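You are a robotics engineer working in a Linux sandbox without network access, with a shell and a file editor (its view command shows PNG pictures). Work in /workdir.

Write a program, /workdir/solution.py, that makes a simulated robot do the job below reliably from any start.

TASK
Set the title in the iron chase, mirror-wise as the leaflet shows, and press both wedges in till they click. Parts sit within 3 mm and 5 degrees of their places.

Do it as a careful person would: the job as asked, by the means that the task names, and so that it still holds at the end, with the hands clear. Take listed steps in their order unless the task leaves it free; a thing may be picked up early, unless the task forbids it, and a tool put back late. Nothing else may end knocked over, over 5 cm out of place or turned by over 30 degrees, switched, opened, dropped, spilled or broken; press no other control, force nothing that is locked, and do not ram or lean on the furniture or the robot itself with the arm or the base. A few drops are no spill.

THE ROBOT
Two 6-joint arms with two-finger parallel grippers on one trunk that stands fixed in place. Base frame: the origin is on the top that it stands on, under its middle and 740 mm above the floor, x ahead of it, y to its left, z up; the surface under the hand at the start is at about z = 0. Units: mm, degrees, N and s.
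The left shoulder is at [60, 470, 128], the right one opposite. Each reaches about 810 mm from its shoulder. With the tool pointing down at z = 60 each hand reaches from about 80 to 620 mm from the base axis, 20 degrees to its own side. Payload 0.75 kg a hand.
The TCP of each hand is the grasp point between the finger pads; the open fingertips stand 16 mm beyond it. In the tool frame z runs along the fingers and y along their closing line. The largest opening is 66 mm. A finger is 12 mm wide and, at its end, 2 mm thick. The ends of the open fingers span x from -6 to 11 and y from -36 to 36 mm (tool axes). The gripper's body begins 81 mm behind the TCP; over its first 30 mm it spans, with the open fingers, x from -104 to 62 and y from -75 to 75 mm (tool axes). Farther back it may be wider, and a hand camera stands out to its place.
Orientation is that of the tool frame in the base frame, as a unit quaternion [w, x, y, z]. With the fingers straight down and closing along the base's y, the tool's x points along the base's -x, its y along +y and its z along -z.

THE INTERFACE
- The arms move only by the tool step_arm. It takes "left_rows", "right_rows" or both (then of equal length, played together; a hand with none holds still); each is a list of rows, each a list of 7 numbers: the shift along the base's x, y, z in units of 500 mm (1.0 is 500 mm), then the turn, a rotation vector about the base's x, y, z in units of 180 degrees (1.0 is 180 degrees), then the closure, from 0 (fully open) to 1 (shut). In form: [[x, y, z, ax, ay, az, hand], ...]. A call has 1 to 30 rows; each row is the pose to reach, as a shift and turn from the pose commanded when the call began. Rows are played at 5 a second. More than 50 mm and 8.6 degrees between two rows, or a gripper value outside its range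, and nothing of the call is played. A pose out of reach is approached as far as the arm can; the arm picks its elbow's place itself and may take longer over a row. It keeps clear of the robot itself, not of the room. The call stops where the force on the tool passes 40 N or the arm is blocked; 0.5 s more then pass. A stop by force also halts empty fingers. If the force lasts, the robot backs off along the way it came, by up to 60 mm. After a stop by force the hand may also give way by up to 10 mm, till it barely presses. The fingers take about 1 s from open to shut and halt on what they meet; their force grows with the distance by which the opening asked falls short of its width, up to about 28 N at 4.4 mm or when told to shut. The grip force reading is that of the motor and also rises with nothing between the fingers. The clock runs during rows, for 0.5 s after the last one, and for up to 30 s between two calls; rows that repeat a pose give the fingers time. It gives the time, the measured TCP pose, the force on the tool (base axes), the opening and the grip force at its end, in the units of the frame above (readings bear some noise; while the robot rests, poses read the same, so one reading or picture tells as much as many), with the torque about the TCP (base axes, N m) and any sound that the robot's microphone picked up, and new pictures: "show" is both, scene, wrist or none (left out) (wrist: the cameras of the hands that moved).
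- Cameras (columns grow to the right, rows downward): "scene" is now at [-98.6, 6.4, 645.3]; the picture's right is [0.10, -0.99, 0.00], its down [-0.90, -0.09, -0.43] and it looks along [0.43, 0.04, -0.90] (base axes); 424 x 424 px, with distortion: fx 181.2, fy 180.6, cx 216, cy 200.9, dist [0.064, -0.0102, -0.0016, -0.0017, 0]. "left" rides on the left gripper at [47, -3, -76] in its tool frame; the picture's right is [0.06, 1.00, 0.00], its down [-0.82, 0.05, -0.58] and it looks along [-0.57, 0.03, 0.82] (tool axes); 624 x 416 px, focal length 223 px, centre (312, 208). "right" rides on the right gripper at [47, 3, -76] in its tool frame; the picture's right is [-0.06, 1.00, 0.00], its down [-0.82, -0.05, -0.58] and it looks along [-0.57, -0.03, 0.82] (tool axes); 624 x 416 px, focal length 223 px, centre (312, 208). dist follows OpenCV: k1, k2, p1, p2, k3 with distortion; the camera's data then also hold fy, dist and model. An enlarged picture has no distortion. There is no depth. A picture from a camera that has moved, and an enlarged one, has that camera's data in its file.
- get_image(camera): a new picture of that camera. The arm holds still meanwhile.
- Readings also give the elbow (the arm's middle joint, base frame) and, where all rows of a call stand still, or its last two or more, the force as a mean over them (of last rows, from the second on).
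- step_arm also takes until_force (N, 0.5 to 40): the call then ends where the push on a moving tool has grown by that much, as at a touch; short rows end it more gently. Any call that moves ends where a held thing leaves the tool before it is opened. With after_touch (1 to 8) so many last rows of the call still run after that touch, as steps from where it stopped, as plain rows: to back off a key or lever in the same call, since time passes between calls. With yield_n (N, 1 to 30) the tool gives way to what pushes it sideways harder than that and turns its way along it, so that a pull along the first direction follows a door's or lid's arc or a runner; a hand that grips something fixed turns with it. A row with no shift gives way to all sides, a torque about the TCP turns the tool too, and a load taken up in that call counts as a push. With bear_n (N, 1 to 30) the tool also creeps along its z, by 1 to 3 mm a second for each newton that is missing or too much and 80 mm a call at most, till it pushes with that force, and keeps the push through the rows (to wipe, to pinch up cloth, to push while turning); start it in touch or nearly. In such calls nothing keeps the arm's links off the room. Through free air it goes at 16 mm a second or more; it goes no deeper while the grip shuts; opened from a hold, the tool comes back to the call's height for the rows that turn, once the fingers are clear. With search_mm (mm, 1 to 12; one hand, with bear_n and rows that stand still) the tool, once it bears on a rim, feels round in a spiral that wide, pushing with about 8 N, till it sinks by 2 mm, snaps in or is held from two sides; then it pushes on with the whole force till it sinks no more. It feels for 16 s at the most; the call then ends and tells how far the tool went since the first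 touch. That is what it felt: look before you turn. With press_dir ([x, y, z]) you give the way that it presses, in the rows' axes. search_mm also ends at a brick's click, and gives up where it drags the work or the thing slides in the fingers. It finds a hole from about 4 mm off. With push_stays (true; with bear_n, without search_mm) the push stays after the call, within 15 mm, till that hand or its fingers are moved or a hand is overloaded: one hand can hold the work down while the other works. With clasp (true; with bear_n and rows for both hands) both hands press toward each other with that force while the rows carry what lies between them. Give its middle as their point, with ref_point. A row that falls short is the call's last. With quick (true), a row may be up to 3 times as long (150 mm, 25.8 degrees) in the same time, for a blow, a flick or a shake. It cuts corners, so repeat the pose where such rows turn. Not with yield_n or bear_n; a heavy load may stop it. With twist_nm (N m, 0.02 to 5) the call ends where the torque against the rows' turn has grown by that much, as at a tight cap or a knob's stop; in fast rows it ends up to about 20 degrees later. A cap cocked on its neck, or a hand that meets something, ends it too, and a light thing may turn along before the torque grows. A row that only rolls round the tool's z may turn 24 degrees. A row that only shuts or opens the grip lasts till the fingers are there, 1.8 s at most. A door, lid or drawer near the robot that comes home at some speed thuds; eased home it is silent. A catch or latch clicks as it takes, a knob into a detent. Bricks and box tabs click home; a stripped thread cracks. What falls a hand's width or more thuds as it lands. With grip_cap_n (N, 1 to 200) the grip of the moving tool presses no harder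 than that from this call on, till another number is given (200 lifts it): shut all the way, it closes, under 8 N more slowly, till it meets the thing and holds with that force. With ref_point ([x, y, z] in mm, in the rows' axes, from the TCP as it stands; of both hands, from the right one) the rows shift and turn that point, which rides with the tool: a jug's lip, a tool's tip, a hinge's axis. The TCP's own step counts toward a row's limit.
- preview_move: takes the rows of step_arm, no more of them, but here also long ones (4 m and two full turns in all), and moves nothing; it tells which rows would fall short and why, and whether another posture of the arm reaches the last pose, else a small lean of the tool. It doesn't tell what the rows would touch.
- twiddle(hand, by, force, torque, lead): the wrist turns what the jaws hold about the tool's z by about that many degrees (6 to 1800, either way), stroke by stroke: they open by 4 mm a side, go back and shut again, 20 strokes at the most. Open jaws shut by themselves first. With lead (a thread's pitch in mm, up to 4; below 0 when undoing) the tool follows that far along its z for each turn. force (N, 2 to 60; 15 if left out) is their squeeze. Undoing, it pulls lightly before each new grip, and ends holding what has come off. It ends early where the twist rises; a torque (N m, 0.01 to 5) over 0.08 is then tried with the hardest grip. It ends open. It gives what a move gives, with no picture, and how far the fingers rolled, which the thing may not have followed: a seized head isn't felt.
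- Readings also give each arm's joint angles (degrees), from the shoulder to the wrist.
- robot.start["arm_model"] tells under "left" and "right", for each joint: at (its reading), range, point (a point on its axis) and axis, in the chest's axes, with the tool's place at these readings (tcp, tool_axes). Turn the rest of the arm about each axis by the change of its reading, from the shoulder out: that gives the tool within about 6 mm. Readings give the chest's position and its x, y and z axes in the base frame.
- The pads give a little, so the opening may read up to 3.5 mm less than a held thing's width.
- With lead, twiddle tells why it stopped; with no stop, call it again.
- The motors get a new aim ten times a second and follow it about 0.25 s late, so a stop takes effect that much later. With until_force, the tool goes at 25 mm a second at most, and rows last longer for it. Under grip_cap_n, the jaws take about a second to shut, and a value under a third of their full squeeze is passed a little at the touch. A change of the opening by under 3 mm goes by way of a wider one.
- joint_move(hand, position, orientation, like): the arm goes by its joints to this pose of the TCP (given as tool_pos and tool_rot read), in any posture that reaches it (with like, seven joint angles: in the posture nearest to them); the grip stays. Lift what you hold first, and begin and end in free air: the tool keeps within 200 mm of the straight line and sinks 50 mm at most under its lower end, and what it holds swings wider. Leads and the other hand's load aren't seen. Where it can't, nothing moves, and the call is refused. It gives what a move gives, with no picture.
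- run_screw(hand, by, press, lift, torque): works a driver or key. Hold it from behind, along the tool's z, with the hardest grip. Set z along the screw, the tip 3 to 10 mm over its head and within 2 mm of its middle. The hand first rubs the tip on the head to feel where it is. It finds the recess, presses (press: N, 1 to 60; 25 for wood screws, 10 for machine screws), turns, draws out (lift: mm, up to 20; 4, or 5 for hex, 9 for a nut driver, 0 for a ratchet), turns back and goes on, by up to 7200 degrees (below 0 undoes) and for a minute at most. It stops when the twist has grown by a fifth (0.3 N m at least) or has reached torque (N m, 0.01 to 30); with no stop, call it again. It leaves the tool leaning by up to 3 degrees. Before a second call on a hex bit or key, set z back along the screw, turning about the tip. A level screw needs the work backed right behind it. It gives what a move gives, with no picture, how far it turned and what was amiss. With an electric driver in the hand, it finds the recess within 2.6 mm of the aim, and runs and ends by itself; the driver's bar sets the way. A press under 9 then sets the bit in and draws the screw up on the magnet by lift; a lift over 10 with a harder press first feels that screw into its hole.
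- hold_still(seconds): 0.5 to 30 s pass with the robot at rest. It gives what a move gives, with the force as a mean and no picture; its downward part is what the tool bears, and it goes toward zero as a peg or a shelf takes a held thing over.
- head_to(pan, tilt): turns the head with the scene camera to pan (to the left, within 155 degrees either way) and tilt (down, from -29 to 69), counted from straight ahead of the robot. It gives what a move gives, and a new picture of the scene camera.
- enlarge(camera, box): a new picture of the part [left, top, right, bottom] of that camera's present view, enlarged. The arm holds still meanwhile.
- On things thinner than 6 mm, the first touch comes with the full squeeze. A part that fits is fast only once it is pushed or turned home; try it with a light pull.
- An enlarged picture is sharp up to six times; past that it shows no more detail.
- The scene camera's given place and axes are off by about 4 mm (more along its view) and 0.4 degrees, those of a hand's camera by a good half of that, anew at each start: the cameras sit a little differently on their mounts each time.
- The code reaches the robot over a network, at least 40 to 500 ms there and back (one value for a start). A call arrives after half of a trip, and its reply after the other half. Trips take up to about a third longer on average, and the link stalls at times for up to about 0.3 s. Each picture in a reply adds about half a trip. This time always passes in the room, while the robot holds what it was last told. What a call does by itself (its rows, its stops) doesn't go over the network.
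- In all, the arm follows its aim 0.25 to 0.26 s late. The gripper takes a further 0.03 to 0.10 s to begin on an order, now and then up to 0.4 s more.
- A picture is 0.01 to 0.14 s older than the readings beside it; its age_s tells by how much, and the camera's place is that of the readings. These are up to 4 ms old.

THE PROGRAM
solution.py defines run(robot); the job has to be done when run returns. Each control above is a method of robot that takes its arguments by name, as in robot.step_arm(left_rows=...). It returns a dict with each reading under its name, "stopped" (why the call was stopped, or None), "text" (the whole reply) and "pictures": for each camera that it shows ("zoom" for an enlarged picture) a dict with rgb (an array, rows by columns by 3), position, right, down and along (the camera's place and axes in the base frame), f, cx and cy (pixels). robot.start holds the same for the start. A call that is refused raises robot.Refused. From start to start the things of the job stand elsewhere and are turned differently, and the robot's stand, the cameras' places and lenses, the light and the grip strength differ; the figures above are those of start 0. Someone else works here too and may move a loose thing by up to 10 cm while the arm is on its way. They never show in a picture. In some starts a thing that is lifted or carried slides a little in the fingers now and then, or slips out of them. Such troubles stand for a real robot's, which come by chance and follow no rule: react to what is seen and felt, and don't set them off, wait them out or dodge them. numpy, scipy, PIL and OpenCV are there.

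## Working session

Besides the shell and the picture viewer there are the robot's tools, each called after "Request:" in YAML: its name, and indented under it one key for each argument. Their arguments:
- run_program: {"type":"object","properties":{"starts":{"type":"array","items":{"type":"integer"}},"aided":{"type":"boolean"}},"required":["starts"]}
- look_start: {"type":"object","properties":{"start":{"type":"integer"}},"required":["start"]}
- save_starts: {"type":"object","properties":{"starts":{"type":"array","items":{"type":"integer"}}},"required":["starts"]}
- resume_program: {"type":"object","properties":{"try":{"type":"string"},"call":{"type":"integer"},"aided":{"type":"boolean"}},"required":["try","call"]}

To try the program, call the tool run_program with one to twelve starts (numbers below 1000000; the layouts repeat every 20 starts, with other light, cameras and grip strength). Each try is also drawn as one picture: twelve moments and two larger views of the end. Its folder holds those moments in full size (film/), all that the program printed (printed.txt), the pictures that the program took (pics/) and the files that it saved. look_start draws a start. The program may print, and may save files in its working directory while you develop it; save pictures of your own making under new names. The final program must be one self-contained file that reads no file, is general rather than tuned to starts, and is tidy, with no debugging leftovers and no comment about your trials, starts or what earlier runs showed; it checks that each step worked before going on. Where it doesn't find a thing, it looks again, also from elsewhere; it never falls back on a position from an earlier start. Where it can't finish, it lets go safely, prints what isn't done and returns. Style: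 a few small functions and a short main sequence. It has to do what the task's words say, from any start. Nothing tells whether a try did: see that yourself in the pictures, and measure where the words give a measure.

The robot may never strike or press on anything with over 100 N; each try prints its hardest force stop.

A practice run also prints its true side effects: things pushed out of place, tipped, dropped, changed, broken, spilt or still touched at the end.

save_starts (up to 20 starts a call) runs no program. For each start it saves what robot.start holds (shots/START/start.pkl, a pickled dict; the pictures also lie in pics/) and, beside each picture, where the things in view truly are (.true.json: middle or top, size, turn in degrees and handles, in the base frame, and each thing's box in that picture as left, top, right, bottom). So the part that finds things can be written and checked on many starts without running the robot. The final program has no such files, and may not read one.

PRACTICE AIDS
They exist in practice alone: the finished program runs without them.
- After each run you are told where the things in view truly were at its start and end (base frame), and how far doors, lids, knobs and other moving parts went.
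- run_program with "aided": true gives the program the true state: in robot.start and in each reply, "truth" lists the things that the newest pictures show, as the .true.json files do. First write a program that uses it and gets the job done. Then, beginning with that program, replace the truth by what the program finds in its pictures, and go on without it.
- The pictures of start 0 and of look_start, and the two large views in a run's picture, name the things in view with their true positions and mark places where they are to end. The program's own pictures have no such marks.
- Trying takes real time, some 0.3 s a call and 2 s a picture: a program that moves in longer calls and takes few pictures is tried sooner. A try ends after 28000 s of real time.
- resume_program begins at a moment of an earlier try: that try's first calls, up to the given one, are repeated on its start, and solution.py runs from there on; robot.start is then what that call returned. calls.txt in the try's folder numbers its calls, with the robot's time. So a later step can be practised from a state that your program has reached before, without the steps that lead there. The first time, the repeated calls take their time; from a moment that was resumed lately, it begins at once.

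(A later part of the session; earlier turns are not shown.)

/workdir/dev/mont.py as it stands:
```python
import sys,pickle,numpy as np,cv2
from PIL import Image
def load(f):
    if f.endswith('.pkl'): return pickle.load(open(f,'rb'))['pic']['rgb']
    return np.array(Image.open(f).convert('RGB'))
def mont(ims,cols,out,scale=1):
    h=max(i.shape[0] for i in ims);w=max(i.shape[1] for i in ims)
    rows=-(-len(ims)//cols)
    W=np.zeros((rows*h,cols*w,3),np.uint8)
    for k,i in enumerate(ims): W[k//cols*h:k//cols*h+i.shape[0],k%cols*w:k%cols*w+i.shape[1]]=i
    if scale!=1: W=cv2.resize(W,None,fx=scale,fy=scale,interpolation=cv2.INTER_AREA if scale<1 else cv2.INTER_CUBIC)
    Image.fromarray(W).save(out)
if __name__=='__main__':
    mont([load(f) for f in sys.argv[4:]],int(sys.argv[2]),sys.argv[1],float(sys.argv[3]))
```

View /workdir/pics/m.png

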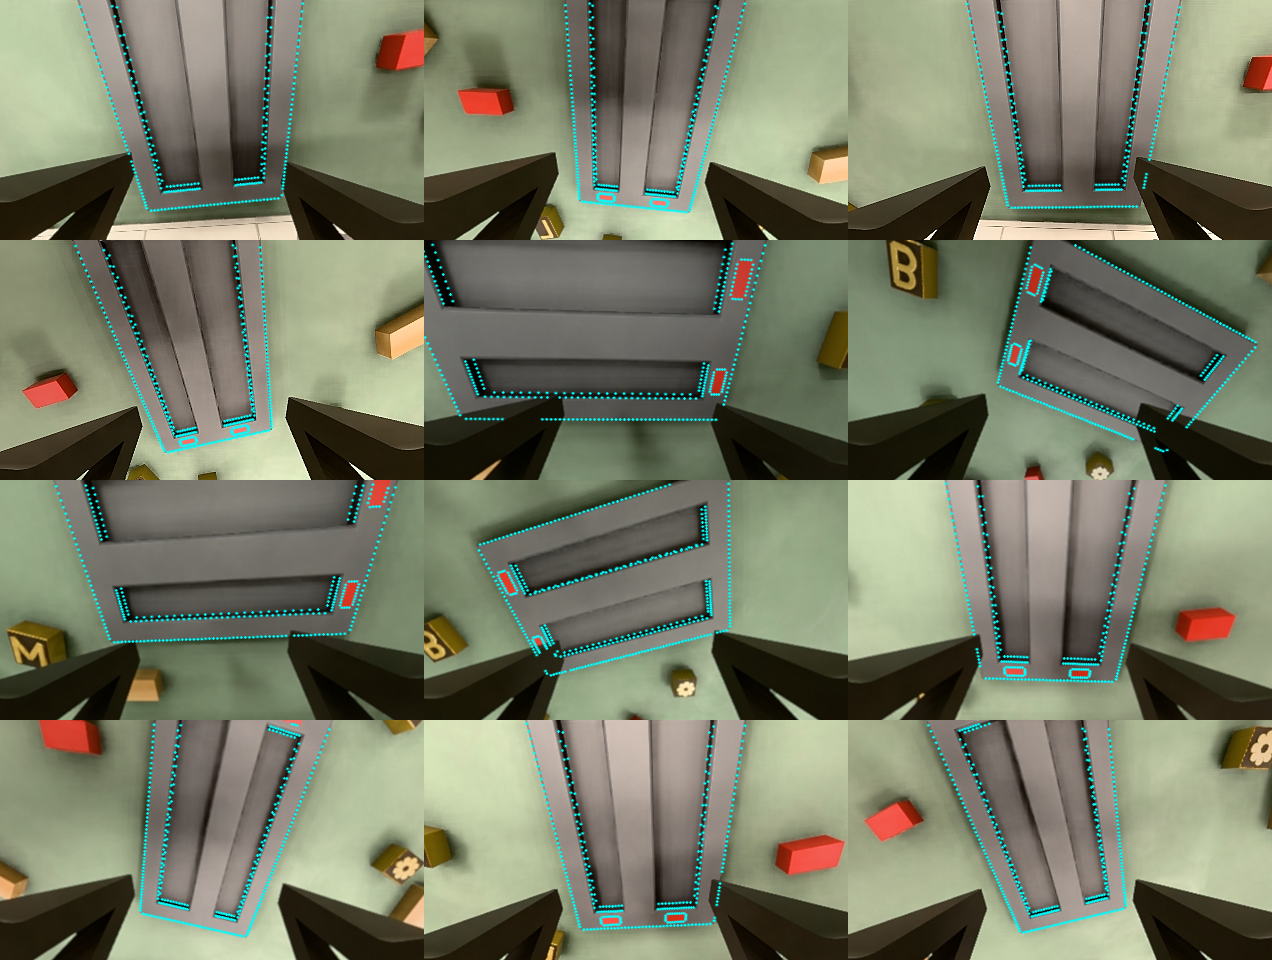

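```bash
cd /workdir && ls -la . src dev && cat src/p1_base.py
```

```text
.:
total 40
drwxr-xr-x  8 agent agent 4096 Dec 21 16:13 .
drwxr-xr-x 22 root  root  4096 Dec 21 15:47 ..
drwxr-xr-x  2 agent agent 4096 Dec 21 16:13 dev
drwxr-xr-x  2 agent agent 4096 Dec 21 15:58 pics
drwxr-xr-x 18 agent agent 4096 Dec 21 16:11 runs
drwxr-xr-x 22 agent agent 4096 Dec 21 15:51 shots
-rw-r--r--  1 agent agent 2581 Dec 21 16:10 solution.py
drwxr-xr-x  2 agent agent 4096 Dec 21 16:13 src
drwxr-xr-x  3 agent agent 4096 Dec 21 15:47 start0

dev:
total 203664
drwxr-xr-x 2 agent agent      4096 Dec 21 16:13 .
drwxr-xr-x 8 agent agent      4096 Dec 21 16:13 ..
-rw-r--r-- 1 agent agent       989 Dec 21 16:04 a1.py
-rw-r--r-- 1 agent agent      1962 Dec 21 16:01 explib.py
-rw-r--r-- 1 agent agent      1261 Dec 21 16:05 g1.py
-rw-r--r-- 1 agent agent      1705 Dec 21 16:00 kin.py
-rw-r--r-- 1 agent agent       821 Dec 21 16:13 lib.py
-rw-r--r-- 1 agent agent      2626 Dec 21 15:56 m1.py
-rw-r--r-- 1 agent agent      2402 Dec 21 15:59 m2.py
-rw-r--r-- 1 agent agent       680 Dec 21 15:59 m3.py
-rw-r--r-- 1 agent agent       723 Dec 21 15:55 mont.py
-rw-r--r-- 1 agent agent     33799 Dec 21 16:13 poses.pkl
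-rw-r--r-- 1 agent agent 208459984 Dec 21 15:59 rect.pkl
-rw-r--r-- 1 agent agent      1614 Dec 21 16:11 s1.py
-rw-r--r-- 1 agent agent      1215 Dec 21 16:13 t1.py

src:
total 28
drwxr-xr-x 2 agent agent  4096 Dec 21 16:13 .
drwxr-xr-x 8 agent agent  4096 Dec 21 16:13 ..
-rw-r--r-- 1 agent agent  4315 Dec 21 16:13 p1_base.py
-rw-r--r-- 1 agent agent 10508 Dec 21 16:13 p2_edges.py
"""Set the title in the iron chase, mirror-wise, and press both wedges home.

The scene camera finds the parts, the chase and what stands in the way. Every grasp and every
insertion is then steered by the hand camera, which measures part and chase against the hand.
Poses are 4 x 4 matrices; units are mm, degrees, N.
"""
from collections import namedtuple

import cv2
import numpy as np
from scipy.ndimage import gaussian_filter1d, maximum_filter
from scipy.spatial.transform import Rotation

# ---------------------------------------------------------------------------------------------
# The job. The chase's frame lies under its middle: x toward the red marks, y toward the wide
# channel. A part's frame is the middle of its body, with the chase's axes once it is set.

CHASE = np.array([176.0, 110.0, 18.0])
FLOOR, CHAMFER_FOOT, CHANNEL_END = 8.0, 16.2, 72.4
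TITLE_ROW, ORNAMENT_ROW = 24.0, -28.25
CHANNELS = {TITLE_ROW: 15.7, ORNAMENT_ROW: 11.65}           # middle: half width
MARK_X = (76.2, 84.2)

Kind = namedtuple("Kind", "name size stuff turns")          # turns: yaws that look alike
M = Kind("letter M", (29, 30, 22), "type", (0,))
U = Kind("letter U", (25, 30, 22), "type", (0,))
B = Kind("letter B", (23, 30, 22), "type", (0,))
L = Kind("letter L", (21, 30, 22), "type", (0,))
A = Kind("letter A", (27, 30, 22), "type", (0,))
ROSETTE = Kind("rosette", (22, 22, 22), "type", (0, 90, 180, 270))
SPACER = Kind("spacer", (52, 22, 20), "wood", (0, 180))
RED = Kind("red wedge", (16, 30, 22), "red", (0, 180))
ORANGE = Kind("orange wedge", (16, 22, 22), "orange", (0, 180))
KINDS = (M, U, B, L, A, ROSETTE, SPACER, RED, ORANGE)

Step = namedtuple("Step", "kind x y")                       # in the leaflet's order
STEPS = (Step(M, -57.6, TITLE_ROW), Step(U, -30.3, TITLE_ROW), Step(B, -6.0, TITLE_ROW),
         Step(L, 16.3, TITLE_ROW), Step(A, 40.6, TITLE_ROW), Step(RED, 63.5, TITLE_ROW),
         Step(SPACER, -46.1, ORNAMENT_ROW), Step(ROSETTE, -8.9, ORNAMENT_ROW),
         Step(SPACER, 28.3, ORNAMENT_ROW), Step(ORANGE, 63.5, ORNAMENT_ROW))


def arc(x, y, rx, ry, first, last):
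    return [(x + rx * np.cos(a), y + ry * np.sin(a)) for a in np.radians(np.linspace(first, last, 12))]


STROKE = 3.7
GLYPHS = {                                                  # strokes on a type's face, mirrored
    M: [[(-9.5, -10), (-9.5, 10), (0, -4), (9.5, 10), (9.5, -10)]],
    U: [[(-7.4, 10)] + arc(0, -3.5, 7.4, 7, 180, 360) + [(7.4, 10)]],
    B: [[(6, 0.7), (6, 10.3)] + arc(0, 5.5, 4.8, 4.8, 90, 270) + [(6, 0.7), (6, -10.3)]
        + arc(-0.5, -4.8, 5.6, 5.5, 270, 90)],
    L: [[(5.3, 10), (5.3, -10.3), (-5.3, -10.3)]],
    A: [[(-8.2, -10), (0, 10), (8.2, -10)], [(-5, -3.3), (5, -3.3)]],
    ROSETTE: [arc(0, 0, 4.5, 4.5, 0, 360)]
    + [[(5 * np.cos(a), 5 * np.sin(a)), (7.3 * np.cos(a), 7.3 * np.sin(a))] for a in np.arange(8) * np.pi / 4],
}


class Trouble(Exception):
    """A step did not work out; the job goes on from a fresh look."""


# ---------------------------------------------------------------------------------------------
# Poses

X, Y, Z = np.eye(3)
inv = np.linalg.inv


def unit(v):
    return v / np.maximum(np.linalg.norm(v, axis=-1, keepdims=True), 1e-9)


def pose(position=(0, 0, 0), rotation=np.eye(3)):
    T = np.eye(4)
    T[:3, :3], T[:3, 3] = rotation, position
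    return T


def turn(rotvec):
    return Rotation.from_rotvec(rotvec, degrees=True).as_matrix()


def rotvec_of(rotation):
    return Rotation.from_matrix(rotation[:3, :3]).as_rotvec(degrees=True)


def flat(x, y, z=0.0, yaw=0.0):
    return pose((x, y, z), turn(Z * yaw))


def yaw_of(T):
    return np.degrees(np.arctan2(T[1, 0] - T[0, 1], T[0, 0] + T[1, 1]))


def wrap(angle):
    return (angle + 180) % 360 - 180


def moved(T, points):
    return points @ T[:3, :3].T + T[:3, 3]


def shifted(T, shift):
    return pose(shift) @ T


def nudged(T, twist):
    """T, turned about its own origin by twist[3:] and shifted by twist[:3], in the outer axes."""
    return pose(T[:3, 3] + twist[:3], turn(twist[3:]) @ T[:3, :3])


def gap(T, goal):
    """The twist that takes T to goal."""
    return np.r_[goal[:3, 3] - T[:3, 3], rotvec_of(goal[:3, :3] @ T[:3, :3].T)]


def corners(size):
    return np.array([(x, y, z) for x in (-1, 1) for y in (-1, 1) for z in (-1, 1)]) * np.array(size) / 2
```

```bash
cd /workdir && cat src/p2_edges.py && cat dev/lib.py && cat dev/t1.py
```

```text
# ---------------------------------------------------------------------------------------------
# Pictures, and fitting a known shape to the edges in them

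LIGHT, REDNESS, YELLOWNESS = np.eye(3)                      # the three tones of a pixel
WARMTH = REDNESS + 0.4 * YELLOWNESS
GREYNESS = 1.5 * (REDNESS - YELLOWNESS)


def tones(rgb):
    """Log brightness and log colour ratios, counted from those of the green mat."""
    rgb = rgb.astype(np.float32) + 10
    r, g, b = np.log(rgb).transpose(2, 0, 1)
    tone = np.dstack([np.log(rgb.mean(2)), r - g, g - b])
    lit = tone[::3, ::3].reshape(-1, 3)
    lit = lit[lit[:, 0] >= np.percentile(lit[:, 0], 90) - 0.9]
    mat = np.median(lit[lit[:, 1] <= np.percentile(lit[:, 1], 20)], 0)
    return tone - np.median(lit[np.abs(lit[:, 1] - mat[1]) <= 0.05], 0)


def camera_pose(picture):
    axes = np.column_stack([picture["right"], picture["down"], picture["along"]])
    return pose(picture["position"], Rotation.from_matrix(axes).as_matrix())


def pixels(picture, camera, points):
    seen = moved(inv(camera), points)
    return seen[..., :2] / np.maximum(seen[..., 2:], 1) * picture["f"] + (picture["cx"], picture["cy"])


class View:
    """A picture without distortion. tool and opening tell where a hand camera's fingers are."""

    def __init__(self, tone, lens, camera, tool=None, opening=0.0):
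        self.tone, self.lens, self.camera, self.tool, self.opening = tone, lens, camera, tool, opening
        self.eye = camera[:3, 3]

    def project(self, points):
        return pixels(self.lens, self.camera, points) - 0.5

    def at(self, uv):
        uv = uv.astype(np.float32)
        return cv2.remap(self.tone, uv[..., 0], uv[..., 1], cv2.INTER_LINEAR, borderMode=cv2.BORDER_REPLICATE)

    def plan(self, frame, xs, ys):
        """The tones on a grid in a frame's x-y plane; rows go with xs, columns with ys."""
        grid = np.stack(np.meshgrid(xs, ys, [0.0], indexing="ij"), -1)[:, :, 0]
        return self.at(self.project(moved(frame, grid)))

    def sees(self, points, boxes=()):
        """Which points lie in the picture, and behind neither a finger nor a (pose, size) box."""
        uv = self.project(points)
        free = ((uv > 3) & (uv < np.array(self.tone.shape[1::-1]) - 4)).all(1)
        for T, size in boxes:
            eye = moved(inv(T), self.eye)
            ray = moved(inv(T), points) - eye + 1e-9
            planes = (np.array([-1, 1])[:, None, None] * (np.array(size) / 2 + 1.5) - eye) / ray
            enters, leaves = planes.min(0).max(1), planes.max(0).min(1)
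            free &= (enters > leaves) | (enters > 1)
        if self.tool is not None:
            eye = moved(inv(self.tool), self.eye)
            ray = moved(inv(self.tool), points) - eye
            for face in (8, -7):
                share = (face - eye[0]) / np.minimum(ray[:, 0], -1e-6)
                _, y, z = (eye + ray * share[:, None]).T
                out = np.abs(y) - self.opening / 2
                free &= (share > 1) | (out < 1) | (z > np.maximum(25 - 2.2 * out, -16).clip(max=20))
        return free


def edge(a, b, high, tone, pitch):
    """Points from a to b on an edge where the tone rises in the direction high."""
    a, b = np.array(a, float), np.array(b, float)
    count = max(4, round(np.linalg.norm(b - a) / pitch))
    points = a + (b - a) * ((np.arange(count) + 1) / (count + 1))[:, None]
    return np.hstack([points, np.tile(np.r_[unit(b - a), high, tone], (count, 1))])


def sides(x, y, half_x, half_y):
    """A rectangle's sides as (one end, other end, outward direction)."""
    middle = np.array([x, y, 0.0])
    for out, far, along in ((X, half_x, Y * half_y), (Y, half_y, X * half_x)):
        for sign in (-1, 1):
            yield middle + sign * out * far - along, middle + sign * out * far + along, sign * out


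def chase_edges(eye):
    """The chase's edges that show from eye: its outline, the dark channel walls, the red marks."""
    top, edges = Z * CHASE[2], []
    for a, b, out in sides(0, 0, *CHASE[:2] / 2):
        side_shows = (eye - a) @ out > 0.1 * eye[2]
        inset = top - (0.3 * out + 0.3 * Z if side_shows else 0.1 * out + 0.4 * Z)
        edges.append(edge(a + inset, b + inset, -out, LIGHT if side_shows else GREYNESS, 3))
    for row, half in CHANNELS.items():
        for a, b, out in sides(0, row, CHANNEL_END, half):
            if (a - eye) @ out > 0.08 * eye[2]:
                pitch = 4 if out[1] else 2
                edges.append(edge(a + Z * CHAMFER_FOOT, b + Z * CHAMFER_FOOT, out, LIGHT, pitch))
                edges.append(edge(a + Z * FLOOR, b + Z * FLOOR, -out, LIGHT, 1.5 * pitch))
        for a, b, out in sides(np.mean(MARK_X), row, np.ptp(MARK_X) / 2, 8):
            edges.append(edge(a + top, b + top, -out, 0.5 * REDNESS, 2))
    return np.vstack(edges)


def part_edges(kind, eye):
    """A part's edges that show from eye: its outline, and its creases or the rim of its face."""
    half, edges = np.array(kind.size) / 2 - 0.2, []
    faces = [sign * axis for axis in (X, Y, Z) for sign in (-1, 1)]
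    shows = [eye @ face > half @ np.abs(face) for face in faces]
    outline = 0.5 * REDNESS + 0.7 * YELLOWNESS if kind.stuff == "type" else WARMTH + 0.25 * LIGHT
    for i, one in enumerate(faces):
        for j, other in enumerate(faces[:i]):
            middle, along = (one + other) * half, np.cross(one, other) * half
            if along.any() and shows[i] != shows[j]:
                edges.append(edge(middle - along, middle + along, -middle, outline, 1.2))
            elif along.any() and shows[i] and kind.stuff != "type":
                edges.append(edge(middle - along, middle + along, np.zeros(3), LIGHT, 1.2))
    if kind.stuff == "type" and shows[-1]:
        for a, b, out in sides(0, 0, *half[:2] - 0.75):
            edges.append(edge(a + Z * (half[2] + 0.2), b + Z * (half[2] + 0.2), out, LIGHT + 0.5 * YELLOWNESS, 1.2))
    return np.vstack(edges)


def edge_profiles(view, edges, T, freedom, boxes):
    """For the visible edge points: how each moves across its edge (pixels per unit of freedom),
    the offsets (pixels) searched across it, and how strong a fitting edge is at each offset."""
    edges = edges(moved(inv(T), view.eye))
    edges = edges[view.sees(moved(T, edges[:, :3]), boxes)]
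    if len(edges) < 15:
        return None
    points = moved(T, edges[:, :3])
    uv = view.project(points)
    along = unit(view.project(points + 0.1 * edges[:, 3:6] @ T[:3, :3].T) - uv)
    across = along[:, ::-1] * (1, -1)
    rise = np.sign(((view.project(points + 0.01 * edges[:, 6:9] @ T[:3, :3].T) - uv) * across).sum(1))
    motions = freedom[:, None, :3] + np.cross(np.radians(freedom[:, None, 3:]), points - T[:3, 3])
    slope = ((view.project(points + 0.01 * motions) - uv) * across).sum(2).T / 0.01
    reach = np.clip(3.5 * np.linalg.norm(slope, axis=1).max(), 8, 80) // 1
    offsets = np.arange(-reach, reach + 0.1, 0.5)
    line = uv[:, None] + across[:, None] * offsets[:, None]
    tone = sum(view.at(line + k * along[:, None]) for k in (-2, -1, 0, 1, 2)) / 5
    step = 6 * gaussian_filter1d(np.einsum("nsc,nc->ns", tone, edges[:, 9:]), 1.6, order=1, mode="nearest")
    return slope, offsets, np.where(rise[:, None] == 0, np.abs(step), step * rise[:, None])


def edge_peaks(offsets, strength):
    """Where the profiles peak (between samples too), and how much each peak counts."""
    before, after = np.roll(strength, 1, 1), np.roll(strength, -1, 1)
    peak = (strength > before) & (strength >= after) & (strength > 0.04)
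    peak[:, [0, -1]] = False
    where = offsets + 0.25 * (after - before) / np.maximum(2 * strength - before - after, 1e-6) * peak
    rival = maximum_filter(strength, (1, 13))
    return where, peak * np.tanh(strength / 0.2) * (strength / np.maximum(rival, 1e-6)) ** 2


def best_guess(slope, offsets, worth):
    """The setting of the freedoms that lays most points on edges, by narrowing random trials."""
    rng = np.random.default_rng(0)
    count, n = 1200, slope.shape[1]
    trials = 1.3 * rng.standard_normal((3 * count, n))
    for _ in range(6):
        shifts = trials @ slope.T
        blur = np.clip(0.22 * np.median(shifts.std(0)), 0.7, 6)
        near = np.tanh(gaussian_filter1d(worth, 2 * blur, mode="constant") * 5 * blur)
        index = np.rint(2 * (shifts - offsets[0])).astype(int).clip(0, len(offsets) - 1)
        score = near[np.arange(len(slope)), index].mean(1) - 0.004 * (trials ** 2).sum(1)
        best = trials[np.argsort(-score)[:40]]
        spread = 0.6 * (best - best.mean(0)).T @ rng.standard_normal((40, count)) / np.sqrt(40)
        trials = best[rng.integers(40, size=count)] + spread.T
    return best[0]


Fit = namedtuple("Fit", "pose used support doubt")


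def fit_edges(view, edges, start, freedom, boxes=()):
    """Fit a shape's pose. freedom lists the twists (one standard deviation each) by which it may
    differ from start. Gives the pose, how much of each freedom it took, the share of the visible
    edge points that lie on an edge, and the doubt (mm) left in its position."""
    n = len(freedom)
    used, room = np.zeros(n), np.eye(n)
    for stage in range(4):
        profiles = edge_profiles(view, edges, nudged(start, used @ freedom), room @ freedom, boxes)
        if profiles is None:
            return Fit(start, 0 * used, 0.0, np.full(3, 99.0))
        slope, offsets, strength = profiles
        where, worth = edge_peaks(offsets, strength)
        change = best_guess(slope, offsets, worth) if stage < 2 else np.zeros(n)
        rows = np.arange(len(slope))
        for width in ((3, 2, 1.5), (2, 1.5, 1), (1.5, 1, 1), (1, 0.8, 0.8))[stage]:
            miss = where - (slope @ change)[:, None]
            weight = worth / (1 + (miss / width) ** 2) ** 2
            pick = weight.argmax(1)
            miss, weight = miss[rows, pick], weight[rows, pick]
            normal = slope.T @ (slope * weight[:, None]) / (2 * width) ** 2 + room @ room.T
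            pull = slope.T @ (weight * miss) / (2 * width) ** 2 - room @ (used + change @ room)
            change = change + np.linalg.solve(normal, pull)
        used = used + change @ room
        spread = room.T @ inv(normal) @ room
        room = np.linalg.cholesky(inv(inv(25 * spread + 0.01 * np.eye(n)) + 4 * np.eye(n))).T
    T = nudged(start, used @ freedom)
    own = freedom[:, :3] @ T[:3, :3]
    support = np.mean((np.abs(miss) < 1.5) & (worth[rows, pick] > 0.25))
    return Fit(T, used, support, np.sqrt(np.diag(own.T @ spread @ own)))


import glob,pickle,json,time,sys
from PIL import Image
sys.path.insert(0,'/workdir/dev')
for _f in sorted(glob.glob('/workdir/src/p*.py')): exec(compile(open(_f).read(),_f,'exec'))
from mont import mont,load
np.set_printoptions(precision=2,suppress=True,linewidth=200)
def draw(rgb,view,edges,T,boxes=(),col=(0,255,255),s=1):
    e=edges(moved(inv(T),view.eye));P=moved(T,e[:,:3]);uv=view.project(P)[view.sees(P,boxes)]
    for u,v in (uv+.5)*s-.5: cv2.circle(rgb,(int(round(u*16)),int(round(v*16))),12,col,-1,cv2.LINE_AA,4)
    return rgb
def truth(s): return {t['name']+('2' if i==8 else ''):t for i,t in enumerate(json.load(open(f'/workdir/shots/{s}/pics/000_scene.true.json'))['things'])}
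def read_pose(r,side):
    q=r[side+'_tool_rot'];return pose(r[side+'_tool_pos'],Rotation.from_quat([*q[1:],q[0]]).as_matrix())
from lib import *
from kin import Kin,J
ims=[];out={}
for s in (0,13,18):
  c=truth(s)['iron chase'];C=flat(*c['centre'][:2],0,c['yaw'])
  for side in('left','right'):
    k=Kin(pickle.load(open(f'shots/{s}/start.pkl','rb')),side);D=[]
    for n in range(14):
        d=pickle.load(open(f'runs/006_start{s}/{side}{n}.pkl','rb'));p=d['pic'];T=read_pose(d['r'],side)
        v=View(tones(p['rgb']),p,camera_pose(p),T,d['r'][side+'_grip_width'])
        q=k.ik(T[:3,3],T[:3,:3],np.array(d['r'][side+'_joint angles'])[J]);_,Jm=k.fk(q,True)
        sig=np.array([.7,1,1,2,2.5,2.5])
        fr=np.c_[(Jm[:3].T+np.cross(Jm[3:].T,C[:3,3]-T[:3,3]))*np.pi/180,Jm[3:].T]*-sig[:,None]
        fr=np.vstack([fr,np.diag([3,3,3,.3,.3,.5])])
        t0=time.time();f=fit_edges(v,chase_edges,C,fr);t0=time.time()-t0
        Tt=C@inv(f.pose)@T
        dq=k.ik(Tt[:3,3],Tt[:3,:3],q)-q
        D.append((q,T,Tt))
        if n%2 or f.support<.7: print(s,side,n,'sup %.2f'%f.support,f.doubt,'err',gap(T,Tt).round(1),'dq',dq.round(1),'q6 %.0f'%q[5])
        if n in(1,6): ims.append(draw(p['rgb'].copy(),v,chase_edges,f.pose)[:240,100:524])
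    out[s,side]=D
pickle.dump(out,open('dev/poses.pkl','wb'));print(t0)
mont(ims,3,'pics/m.png')
```

```bash
cd /workdir && cat dev/kin.py && cat dev/explib.py && cat dev/s1.py && cat solution.py && ls runs && ls shots/0 shots/0/pics && cat shots/0/pics/*scene*.true.json | head -150
```

```text
import numpy as np,pickle
from scipy.spatial.transform import Rotation as Rot
def Rq(q): return Rot.from_quat([q[1],q[2],q[3],q[0]]).as_matrix()
J=[0,1,3,4,5,6]
class Kin:
    def __init__(s,start,side):
        m=start['arm_model'][side];c=np.array(start['chest position'])
        s.at=np.array(m['at'])[J];s.pt=np.array(m['point'])[J]+c;s.ax=np.array(m['axis'])[J];s.ax/=np.linalg.norm(s.ax,axis=1)[:,None]
        s.T0=np.eye(4);s.T0[:3,:3]=Rot.from_matrix(np.array(m['tool_axes']).T).as_matrix();s.T0[:3,3]=m['tcp']+c
    def fk(s,q,jac=False):
        R=np.eye(3);t=np.zeros(3);A=[];P=[]
        for Rj,p,a in zip(Rot.from_rotvec(s.ax*np.radians(q-s.at)[:,None]).as_matrix(),s.pt,s.ax):
            A.append(R@a);P.append(R@p+t);t=t+R@(p-Rj@p);R=R@Rj
        T=np.eye(4);T[:3,:3]=R@s.T0[:3,:3];T[:3,3]=R@s.T0[:3,3]+t
        if jac: A=np.array(A);return T,np.vstack([np.cross(A,T[:3,3]-np.array(P)).T,A.T])
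        return T
    def ik(s,p,R,q):
        q=np.array(q,float)
        for _ in range(8):
            T,Jm=s.fk(q,True);e=np.r_[p-T[:3,3],Rot.from_matrix(R@T[:3,:3].T).as_rotvec()]
            q=q+np.degrees(np.linalg.solve(Jm,e))
        return q
if __name__=='__main__':
    np.set_printoptions(precision=2,suppress=True,linewidth=200)
    k=Kin(pickle.load(open('shots/7/start.pkl','rb')),'left')
    L=pickle.load(open('runs/004_start7/log.pkl','rb'));last=None
    for i,l in enumerate(L[:58]):
        r=l['r'];q=np.array(r['left_joint angles'])[J]
        qm=k.ik(np.array(r['left_tool_pos']),Rq(r['left_tool_rot']),q);qc=k.ik(l['cp'],l['cR'],q)
        if i<9 or i%2: print(l['tag'],'dq',qm-(qm if last is None else last),'e',qc-qm, 'ik-read %.2f'%abs(qm-q).max())
        last=qm
import numpy as np, cv2, pickle
from scipy.spatial.transform import Rotation as Rot
LOG=[]
def Rq(q): return Rot.from_quat([q[1],q[2],q[3],q[0]]).as_matrix()
DOWN=np.diag([-1.,1,-1])
def Rz(d): return Rot.from_euler('z',d,degrees=True).as_matrix()
class A:
    def __init__(s,robot,side):
        s.r=robot;s.side=side;s.upd(robot.start);s.g=0.
        s.cp=s.p.copy();s.cR=s.R.copy()
    def upd(s,r):
        s.last=r;s.p=np.array(r[s.side+'_tool_pos']);s.R=Rq(r[s.side+'_tool_rot']);s.q=r[s.side+'_joint angles'];s.f=r[s.side+'_wrist_force']
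    def go(s,p,R=None,g=None,step=30,hold=0,tag='',**kw):
        p=np.array(p,float);R=s.cR if R is None else R
        if g is not None:s.g=g
        d=p-s.cp;w=Rot.from_matrix(R@s.cR.T).as_rotvec(degrees=True)
        n=int(max(1,np.ceil(np.linalg.norm(d)/step),np.ceil(np.linalg.norm(w)/8)))
        rows=[[*(d*k/n/500),*(w*k/n/180),s.g] for k in list(range(1,n+1))+[n]*hold]
        r=s.r.step_arm(**{s.side+'_rows':rows},**kw)
        s.cp=p;s.cR=R;s.upd(r)
        e=Rot.from_matrix(s.R@R.T).as_rotvec(degrees=True)
        if tag: print(tag,'t',r['t'],'cmd',p.round(1),'err',(s.p-p).round(1),e.round(1),'F',s.f,'w',r[s.side+'_grip_width'],r['stopped'])
        LOG.append(dict(tag=tag,side=s.side,cp=p,cR=R,r={k:v for k,v in r.items() if k!='pictures'}))
        return r
    def snap(s,name,box=None,cam=None):
        cam=cam or s.side
        z=s.r.enlarge(camera=cam,box=box)['pictures']['zoom'] if box else s.r.get_image(camera=cam)['pictures'][cam]
        pickle.dump(dict(pic=z,r={k:v for k,v in s.last.items() if k!='pictures'}),open(name+'.pkl','wb'))
        return z
def scene_zoom(robot,p,X,h,name):
    d=np.array(X)-p['position']
    c=np.array([d@p['right'],d@p['down'],d@p['along']])
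    u,v=p['cx']+p['f']*c[0]/c[2],p['cy']+p['f']*c[1]/c[2]
    z=robot.enlarge(camera='scene',box=[int(u-h),int(v-h),int(u+h),int(v+h)])['pictures']['zoom']
    pickle.dump(dict(pic=z),open(name+'.pkl','wb'))
import sys; sys.path.insert(0,'dev')
from mont import *
import json
def feats(rgb):
    f=np.log(rgb.astype(np.float32)+10)
    return np.dstack([np.log(rgb.astype(np.float32).mean(2)+10),f[...,0]-f[...,1],f[...,1]-f[...,2]])
def pr(p,X):
    d=np.array(X,float)-p['position'];return p['cx']+p['f']*(d@p['right'])/(d@p['along']),p['cy']+p['f']*(d@p['down'])/(d@p['along'])
def ortho(p,z=0):
    X=np.stack([*np.meshgrid(np.arange(620,-40,-1.),np.arange(520,-420,-1.),indexing='ij'),np.full((660,940),z)],-1)
    u,v=pr(p,X);return cv2.remap(p['rgb'],(u-.5).astype(np.float32),(v-.5).astype(np.float32),cv2.INTER_LINEAR),(u>1)&(u<423)&(v>1)&(v<423)
np.set_printoptions(precision=2,suppress=True,linewidth=200)
ims=[]
for s in (3,9,10,11,12,16,17,19):
    S=pickle.load(open(f'runs/008_start{s}/survey.pkl','rb'));o=np.zeros((660,940,3),np.uint8)
    for p in S['tiles']:
        im,m=ortho(p);o[m]=im[m]
    ims.append(o);row=[]
    T={t['name']:t for t in json.load(open(f'shots/{s}/pics/000_scene.true.json'))['things']}
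    for n,z in(('red wedge',14),('orange wedge',14),('wooden spacer',14),('letter m type',4),('iron chase',18)):
        for p in S['tiles']:
            c=np.array(T[n]['centre']);c[2]=z
            if z==4: c[0]-=12
            u,v=pr(p,c)
            if 20<u<404 and 20<v<404:
                F=feats(p['rgb']);b=F[F[...,0]>np.percentile(F[...,0],20)];ref=np.median(b[b[:,1]<np.percentile(b[:,1],30)],0)
                row.append(np.median(F[int(v)-2:int(v)+3,int(u)-2:int(u)+3].reshape(-1,3),0)-ref);break
    print(s,'table',ref,*row)
mont([ims[i] for i in(1,3,4,5)],2,'pics/m.png',.7)
import numpy as np, cv2, pickle
from scipy.spatial.transform import Rotation as Rot
LOG=[]
def Rq(q): return Rot.from_quat([q[1],q[2],q[3],q[0]]).as_matrix()
DOWN=np.diag([-1.,1,-1])
def Rz(d): return Rot.from_euler('z',d,degrees=True).as_matrix()
class A:
    def __init__(s,robot,side):
        s.r=robot;s.side=side;s.upd(robot.start);s.g=0.
        s.cp=s.p.copy();s.cR=s.R.copy()
    def upd(s,r):
        s.last=r;s.p=np.array(r[s.side+'_tool_pos']);s.R=Rq(r[s.side+'_tool_rot']);s.q=r[s.side+'_joint angles'];s.f=r[s.side+'_wrist_force']
    def go(s,p,R=None,g=None,step=30,hold=0,tag='',**kw):
        p=np.array(p,float);R=s.cR if R is None else R
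        if g is not None:s.g=g
        d=p-s.cp;w=Rot.from_matrix(R@s.cR.T).as_rotvec(degrees=True)
        n=int(max(1,np.ceil(np.linalg.norm(d)/step),np.ceil(np.linalg.norm(w)/8)))
        rows=[[*(d*k/n/500),*(w*k/n/180),s.g] for k in list(range(1,n+1))+[n]*hold]
        r=s.r.step_arm(**{s.side+'_rows':rows},**kw)
        s.cp=p;s.cR=R;s.upd(r)
        e=Rot.from_matrix(s.R@R.T).as_rotvec(degrees=True)
        if tag: print(tag,'t',r['t'],'cmd',p.round(1),'err',(s.p-p).round(1),e.round(1),'F',s.f,'w',r[s.side+'_grip_width'],r['stopped'])
        LOG.append(dict(tag=tag,side=s.side,cp=p,cR=R,r={k:v for k,v in r.items() if k!='pictures'}))
        return r
    def snap(s,name,box=None,cam=None):
        cam=cam or s.side
        z=s.r.enlarge(camera=cam,box=box)['pictures']['zoom'] if box else s.r.get_image(camera=cam)['pictures'][cam]
        pickle.dump(dict(pic=z,r={k:v for k,v in s.last.items() if k!='pictures'}),open(name+'.pkl','wb'))
        return z
def scene_zoom(robot,p,X,h,name):
    d=np.array(X)-p['position']
    c=np.array([d@p['right'],d@p['down'],d@p['along']])
    u,v=p['cx']+p['f']*c[0]/c[2],p['cy']+p['f']*c[1]/c[2]
    z=robot.enlarge(camera='scene',box=[int(u-h),int(v-h),int(u+h),int(v+h)])['pictures']['zoom']
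    pickle.dump(dict(pic=z),open(name+'.pkl','wb'))
def quat(R): q=Rot.from_matrix(R).as_quat(); return [q[3],q[0],q[1],q[2]]
def run(robot):
    for s,sg in(('left',1),('right',-1)):
        a=A(robot,s);a.go([270,sg*480,240],DOWN,step=40)
    p=robot.head_to(pan=0,tilt=60)['pictures']['scene']
    T=[]
    for v in(-.13,.22):
        for u in(-.52,-.1,.32):
            h=.25
            box=[p['cx']+p['f']*(u-h),p['cy']+p['f']*(v-h),p['cx']+p['f']*(u+h),p['cy']+p['f']*(v+h)]
            T.append(robot.enlarge(camera='scene',box=[round(b) for b in box])['pictures']['zoom'])
    pickle.dump(dict(tiles=T,wide=p,truth=robot.start['truth']),open('survey.pkl','wb'))
002_start1
003_start7
004_start7
005_start7
006_start0
006_start13
006_start18
007_start7
008_start10
008_start11
008_start12
008_start16
008_start17
008_start19
008_start3
008_start9
shots/0:
pics
start.pkl

shots/0/pics:
000_left.json
000_left.png
000_left.true.json
000_right.json
000_right.png
000_right.true.json
000_scene.json
000_scene.png
000_scene.true.json
{"time_s": 0.0, "things": [{"name": "iron chase", "centre": [301.0, 1.0, 9.0], "size": [176.0, 110.0, 18.0], "yaw": -178.0, "tilt": 0, "foot_top_z": [0.0, 18.0], "box": [211, 161, 240, 200]}, {"name": "letter m type", "centre": [206.0, -116.0, 12.0], "size": [29.0, 30.0, 23.0], "yaw": 74.0, "tilt": 0, "foot_top_z": [0.0, 23.0], "box": [249, 197, 260, 208]}, {"name": "letter u type", "centre": [103.0, 127.0, 12.0], "size": [25.0, 30.0, 23.0], "yaw": -96.0, "tilt": 0, "foot_top_z": [0.0, 23.0], "box": [183, 216, 193, 227]}, {"name": "letter b type", "centre": [405.0, -217.0, 12.0], "size": [23.0, 30.0, 23.0], "yaw": -53.0, "tilt": 0, "foot_top_z": [0.0, 23.0], "box": [274, 159, 284, 169]}, {"name": "letter l type", "centre": [172.0, 89.0, 12.0], "size": [21.0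, 30.0, 23.0], "yaw": -72.0, "tilt": 0, "foot_top_z": [0.0, 23.0], "box": [197, 200, 205, 211]}, {"name": "letter a type", "centre": [311.0, 399.0, 12.0], "size": [27.0, 30.0, 23.0], "yaw": -150.0, "tilt": 0, "foot_top_z": [0.0, 23.0], "box": [127, 163, 137, 173]}, {"name": "rosette type", "centre": [148.0, 17.0, 12.0], "size": [22.0, 22.0, 23.0], "yaw": -90.0, "tilt": 0, "foot_top_z": [0.0, 23.0], "box": [216, 209, 222, 217]}, {"name": "wooden spacer", "centre": [321.0, 187.0, 10.0], "size": [52.0, 22.0, 20.0], "yaw": -51.0, "tilt": 0, "foot_top_z": [0.0, 20.0], "box": [175, 165, 189, 177]}, {"name": "wooden spacer", "centre": [284.0, -178.0, 10.0], "size": [52.0, 22.0, 20.0], "yaw": -70.0, "tilt": 0, "foot_top_z": [0.0, 20.0], "box": [263, 182, 278, 191]}, {"name": "red wedge", "centre": [291.0, 125.0, 11.0], "size": [16.0, 30.0, 22.0], "yaw": 5.0, "tilt": 0, "foot_top_z": [0.0, 22.0], "box": [192, 175, 200, 181]}, {"name": "orange wedge", "centre": [464.0, 316.0, 11.0], "size": [16.0, 22.0, 22.0], "yaw": 173.0, "tilt": 0, "foot_top_z": [0.0, 22.0], "box": [156, 139, 163, 146]}, {"name": "title leaflet", "centre": [476.0, 41.0, 147.0], "size": [420.0, 121.0, 295.0], "yaw": -90.0, "tilt": 0, "foot_top_z": [0.0, 295.0], "box": [160, 71, 286, 162]}, {"name": "green handle", "centre": [375.0, -275.0, 45.0], "size": [24.0, 24.0, 90.0], "yaw": -90.0, "tilt": 0, "foot_top_z": [0.0, 90.0], "box": [289, 157, 303, 174]}, {"name": "red handle", "centre": [305.0, -275.0, 45.0], "size": [24.0, 24.0, 90.0], "yaw": -90.0, "tilt": 0, "foot_top_z": [0.0, 90.0], "box": [291, 172, 305, 188]}, {"name": "blue handle", "centre": [235.0, -275.0, 45.0], "size": [24.0, 24.0, 90.0], "yaw": -90.0, "tilt": 0, "foot_top_z": [0.0, 90.0], "box": [291, 189, 307, 203]}, {"name": "white handle", "centre":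 [335.0, -340.0, 45.0], "size": [24.0, 24.0, 90.0], "yaw": -90.0, "tilt": 0, "foot_top_z": [0.0, 90.0], "box": [306, 166, 323, 183]}]}
```

```bash
cd /workdir && python3 dev/s1.py && cat dev/mont.py && ls runs/008_start3 runs/007_start7 runs/005_start7 | head -120
```

```text
3 table [ 4.97 -0.06  0.25] [-0.05  1.07 -0.02] [0.15 0.63 0.25] [0.34 0.35 0.16] [-0.63  0.31  0.53] [-0.14  0.13 -0.16]
9 table [ 4.9  -0.04  0.23] [-0.06  1.24  0.04] [0.1  0.75 0.93] [0.32 0.34 0.17] [-0.78  0.29  1.39] [-0.15  0.13 -0.16]
10 table [ 5.   -0.04  0.22] [-0.18  1.27  0.09] [0.09 0.62 0.49] [0.36 0.3  0.17] [-0.69  0.23  0.79] [-0.11  0.13 -0.16]
11 table [ 4.93 -0.17  0.11] [-0.1   1.21  0.02] [0.08 0.66 0.39] [0.34 0.36 0.21] [-0.89  0.34  0.37] [-0.63  0.13 -0.18]
12 table [ 5.17 -0.11  0.13] [-0.18  1.32  0.19] [-0.25  0.74  1.82] [0.26 0.35 0.22] [-0.7   0.27  1.23] [-0.14  0.13 -0.16]
16 table [ 4.82 -0.04  0.23] [-0.08  1.42  0.22] [0.3  0.69 0.43] [0.33 0.38 0.28] [-0.69  0.37  0.2 ] [-0.08  0.12 -0.16]
17 table [ 5.   -0.04  0.17] [-0.03  1.08 -0.06] [0.18 0.6  0.23] [0.32 0.3  0.12] [-0.13  0.02  0.01] [-0.07  0.12 -0.15]
19 table [ 5.23 -0.05  0.22] [-0.1   1.19 -0.01] [-0.1   0.66  0.47] [0.31 0.27 0.05] [-0.74  0.24  1.22] [-0.29  0.13 -0.15]
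import sys,pickle,numpy as np,cv2
from PIL import Image
def load(f):
    if f.endswith('.pkl'): return pickle.load(open(f,'rb'))['pic']['rgb']
    return np.array(Image.open(f).convert('RGB'))
def mont(ims,cols,out,scale=1):
    h=max(i.shape[0] for i in ims);w=max(i.shape[1] for i in ims)
    rows=-(-len(ims)//cols)
    W=np.zeros((rows*h,cols*w,3),np.uint8)
    for k,i in enumerate(ims): W[k//cols*h:k//cols*h+i.shape[0],k%cols*w:k%cols*w+i.shape[1]]=i
    if scale!=1: W=cv2.resize(W,None,fx=scale,fy=scale,interpolation=cv2.INTER_AREA if scale<1 else cv2.INTER_CUBIC)
    Image.fromarray(W).save(out)
if __name__=='__main__':
    mont([load(f) for f in sys.argv[4:]],int(sys.argv[2]),sys.argv[1],float(sys.argv[3]))
runs/005_start7:
A.pkl
Az.pkl
B.pkl
Bz.pkl
L.pkl
Lz.pkl
O.pkl
Oz.pkl
R.pkl
Rz.pkl
S.pkl
Sz.pkl
U.pkl
Uz.pkl
a.pkl
a_0.pkl
a_1.pkl
a_2.pkl
a_3.pkl
b.pkl
b_0.pkl
b_1.pkl
b_2.pkl
b_3.pkl
c.pkl
c_0.pkl
c_1.pkl
c_2.pkl
c_3.pkl
calls.txt
d.pkl
d_0.pkl
d_1.pkl
d_2.pkl
d_3.pkl
e.pkl
f0.pkl
f10.pkl
f5.pkl
f5a.pkl
film
film.png
log.pkl
pics
printed.txt
s0.pkl
s1.pkl
s2.pkl
s3.pkl
s4.pkl
s5.pkl
s6.pkl
s7.pkl
solution.py

runs/007_start7:
B0.pkl
B1.pkl
B2.pkl
B3.pkl
B4.pkl
B5.pkl
B6.pkl
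O0.pkl
O1.pkl
O2.pkl
O3.pkl
O4.pkl
O5.pkl
O6.pkl
S0.pkl
S1.pkl
S2.pkl
S3.pkl
S4.pkl
S5.pkl
S6.pkl
U0.pkl
U1.pkl
U2.pkl
U3.pkl
U4.pkl
U5.pkl
U6.pkl
above.pkl
calls.txt
film
film.png
leaf.pkl
leafz.pkl
log.pkl
pics
printed.txt
solution.py

runs/008_start3:
calls.txt
film
film.png
pics
printed.txt
solution.py
survey.pkl
```

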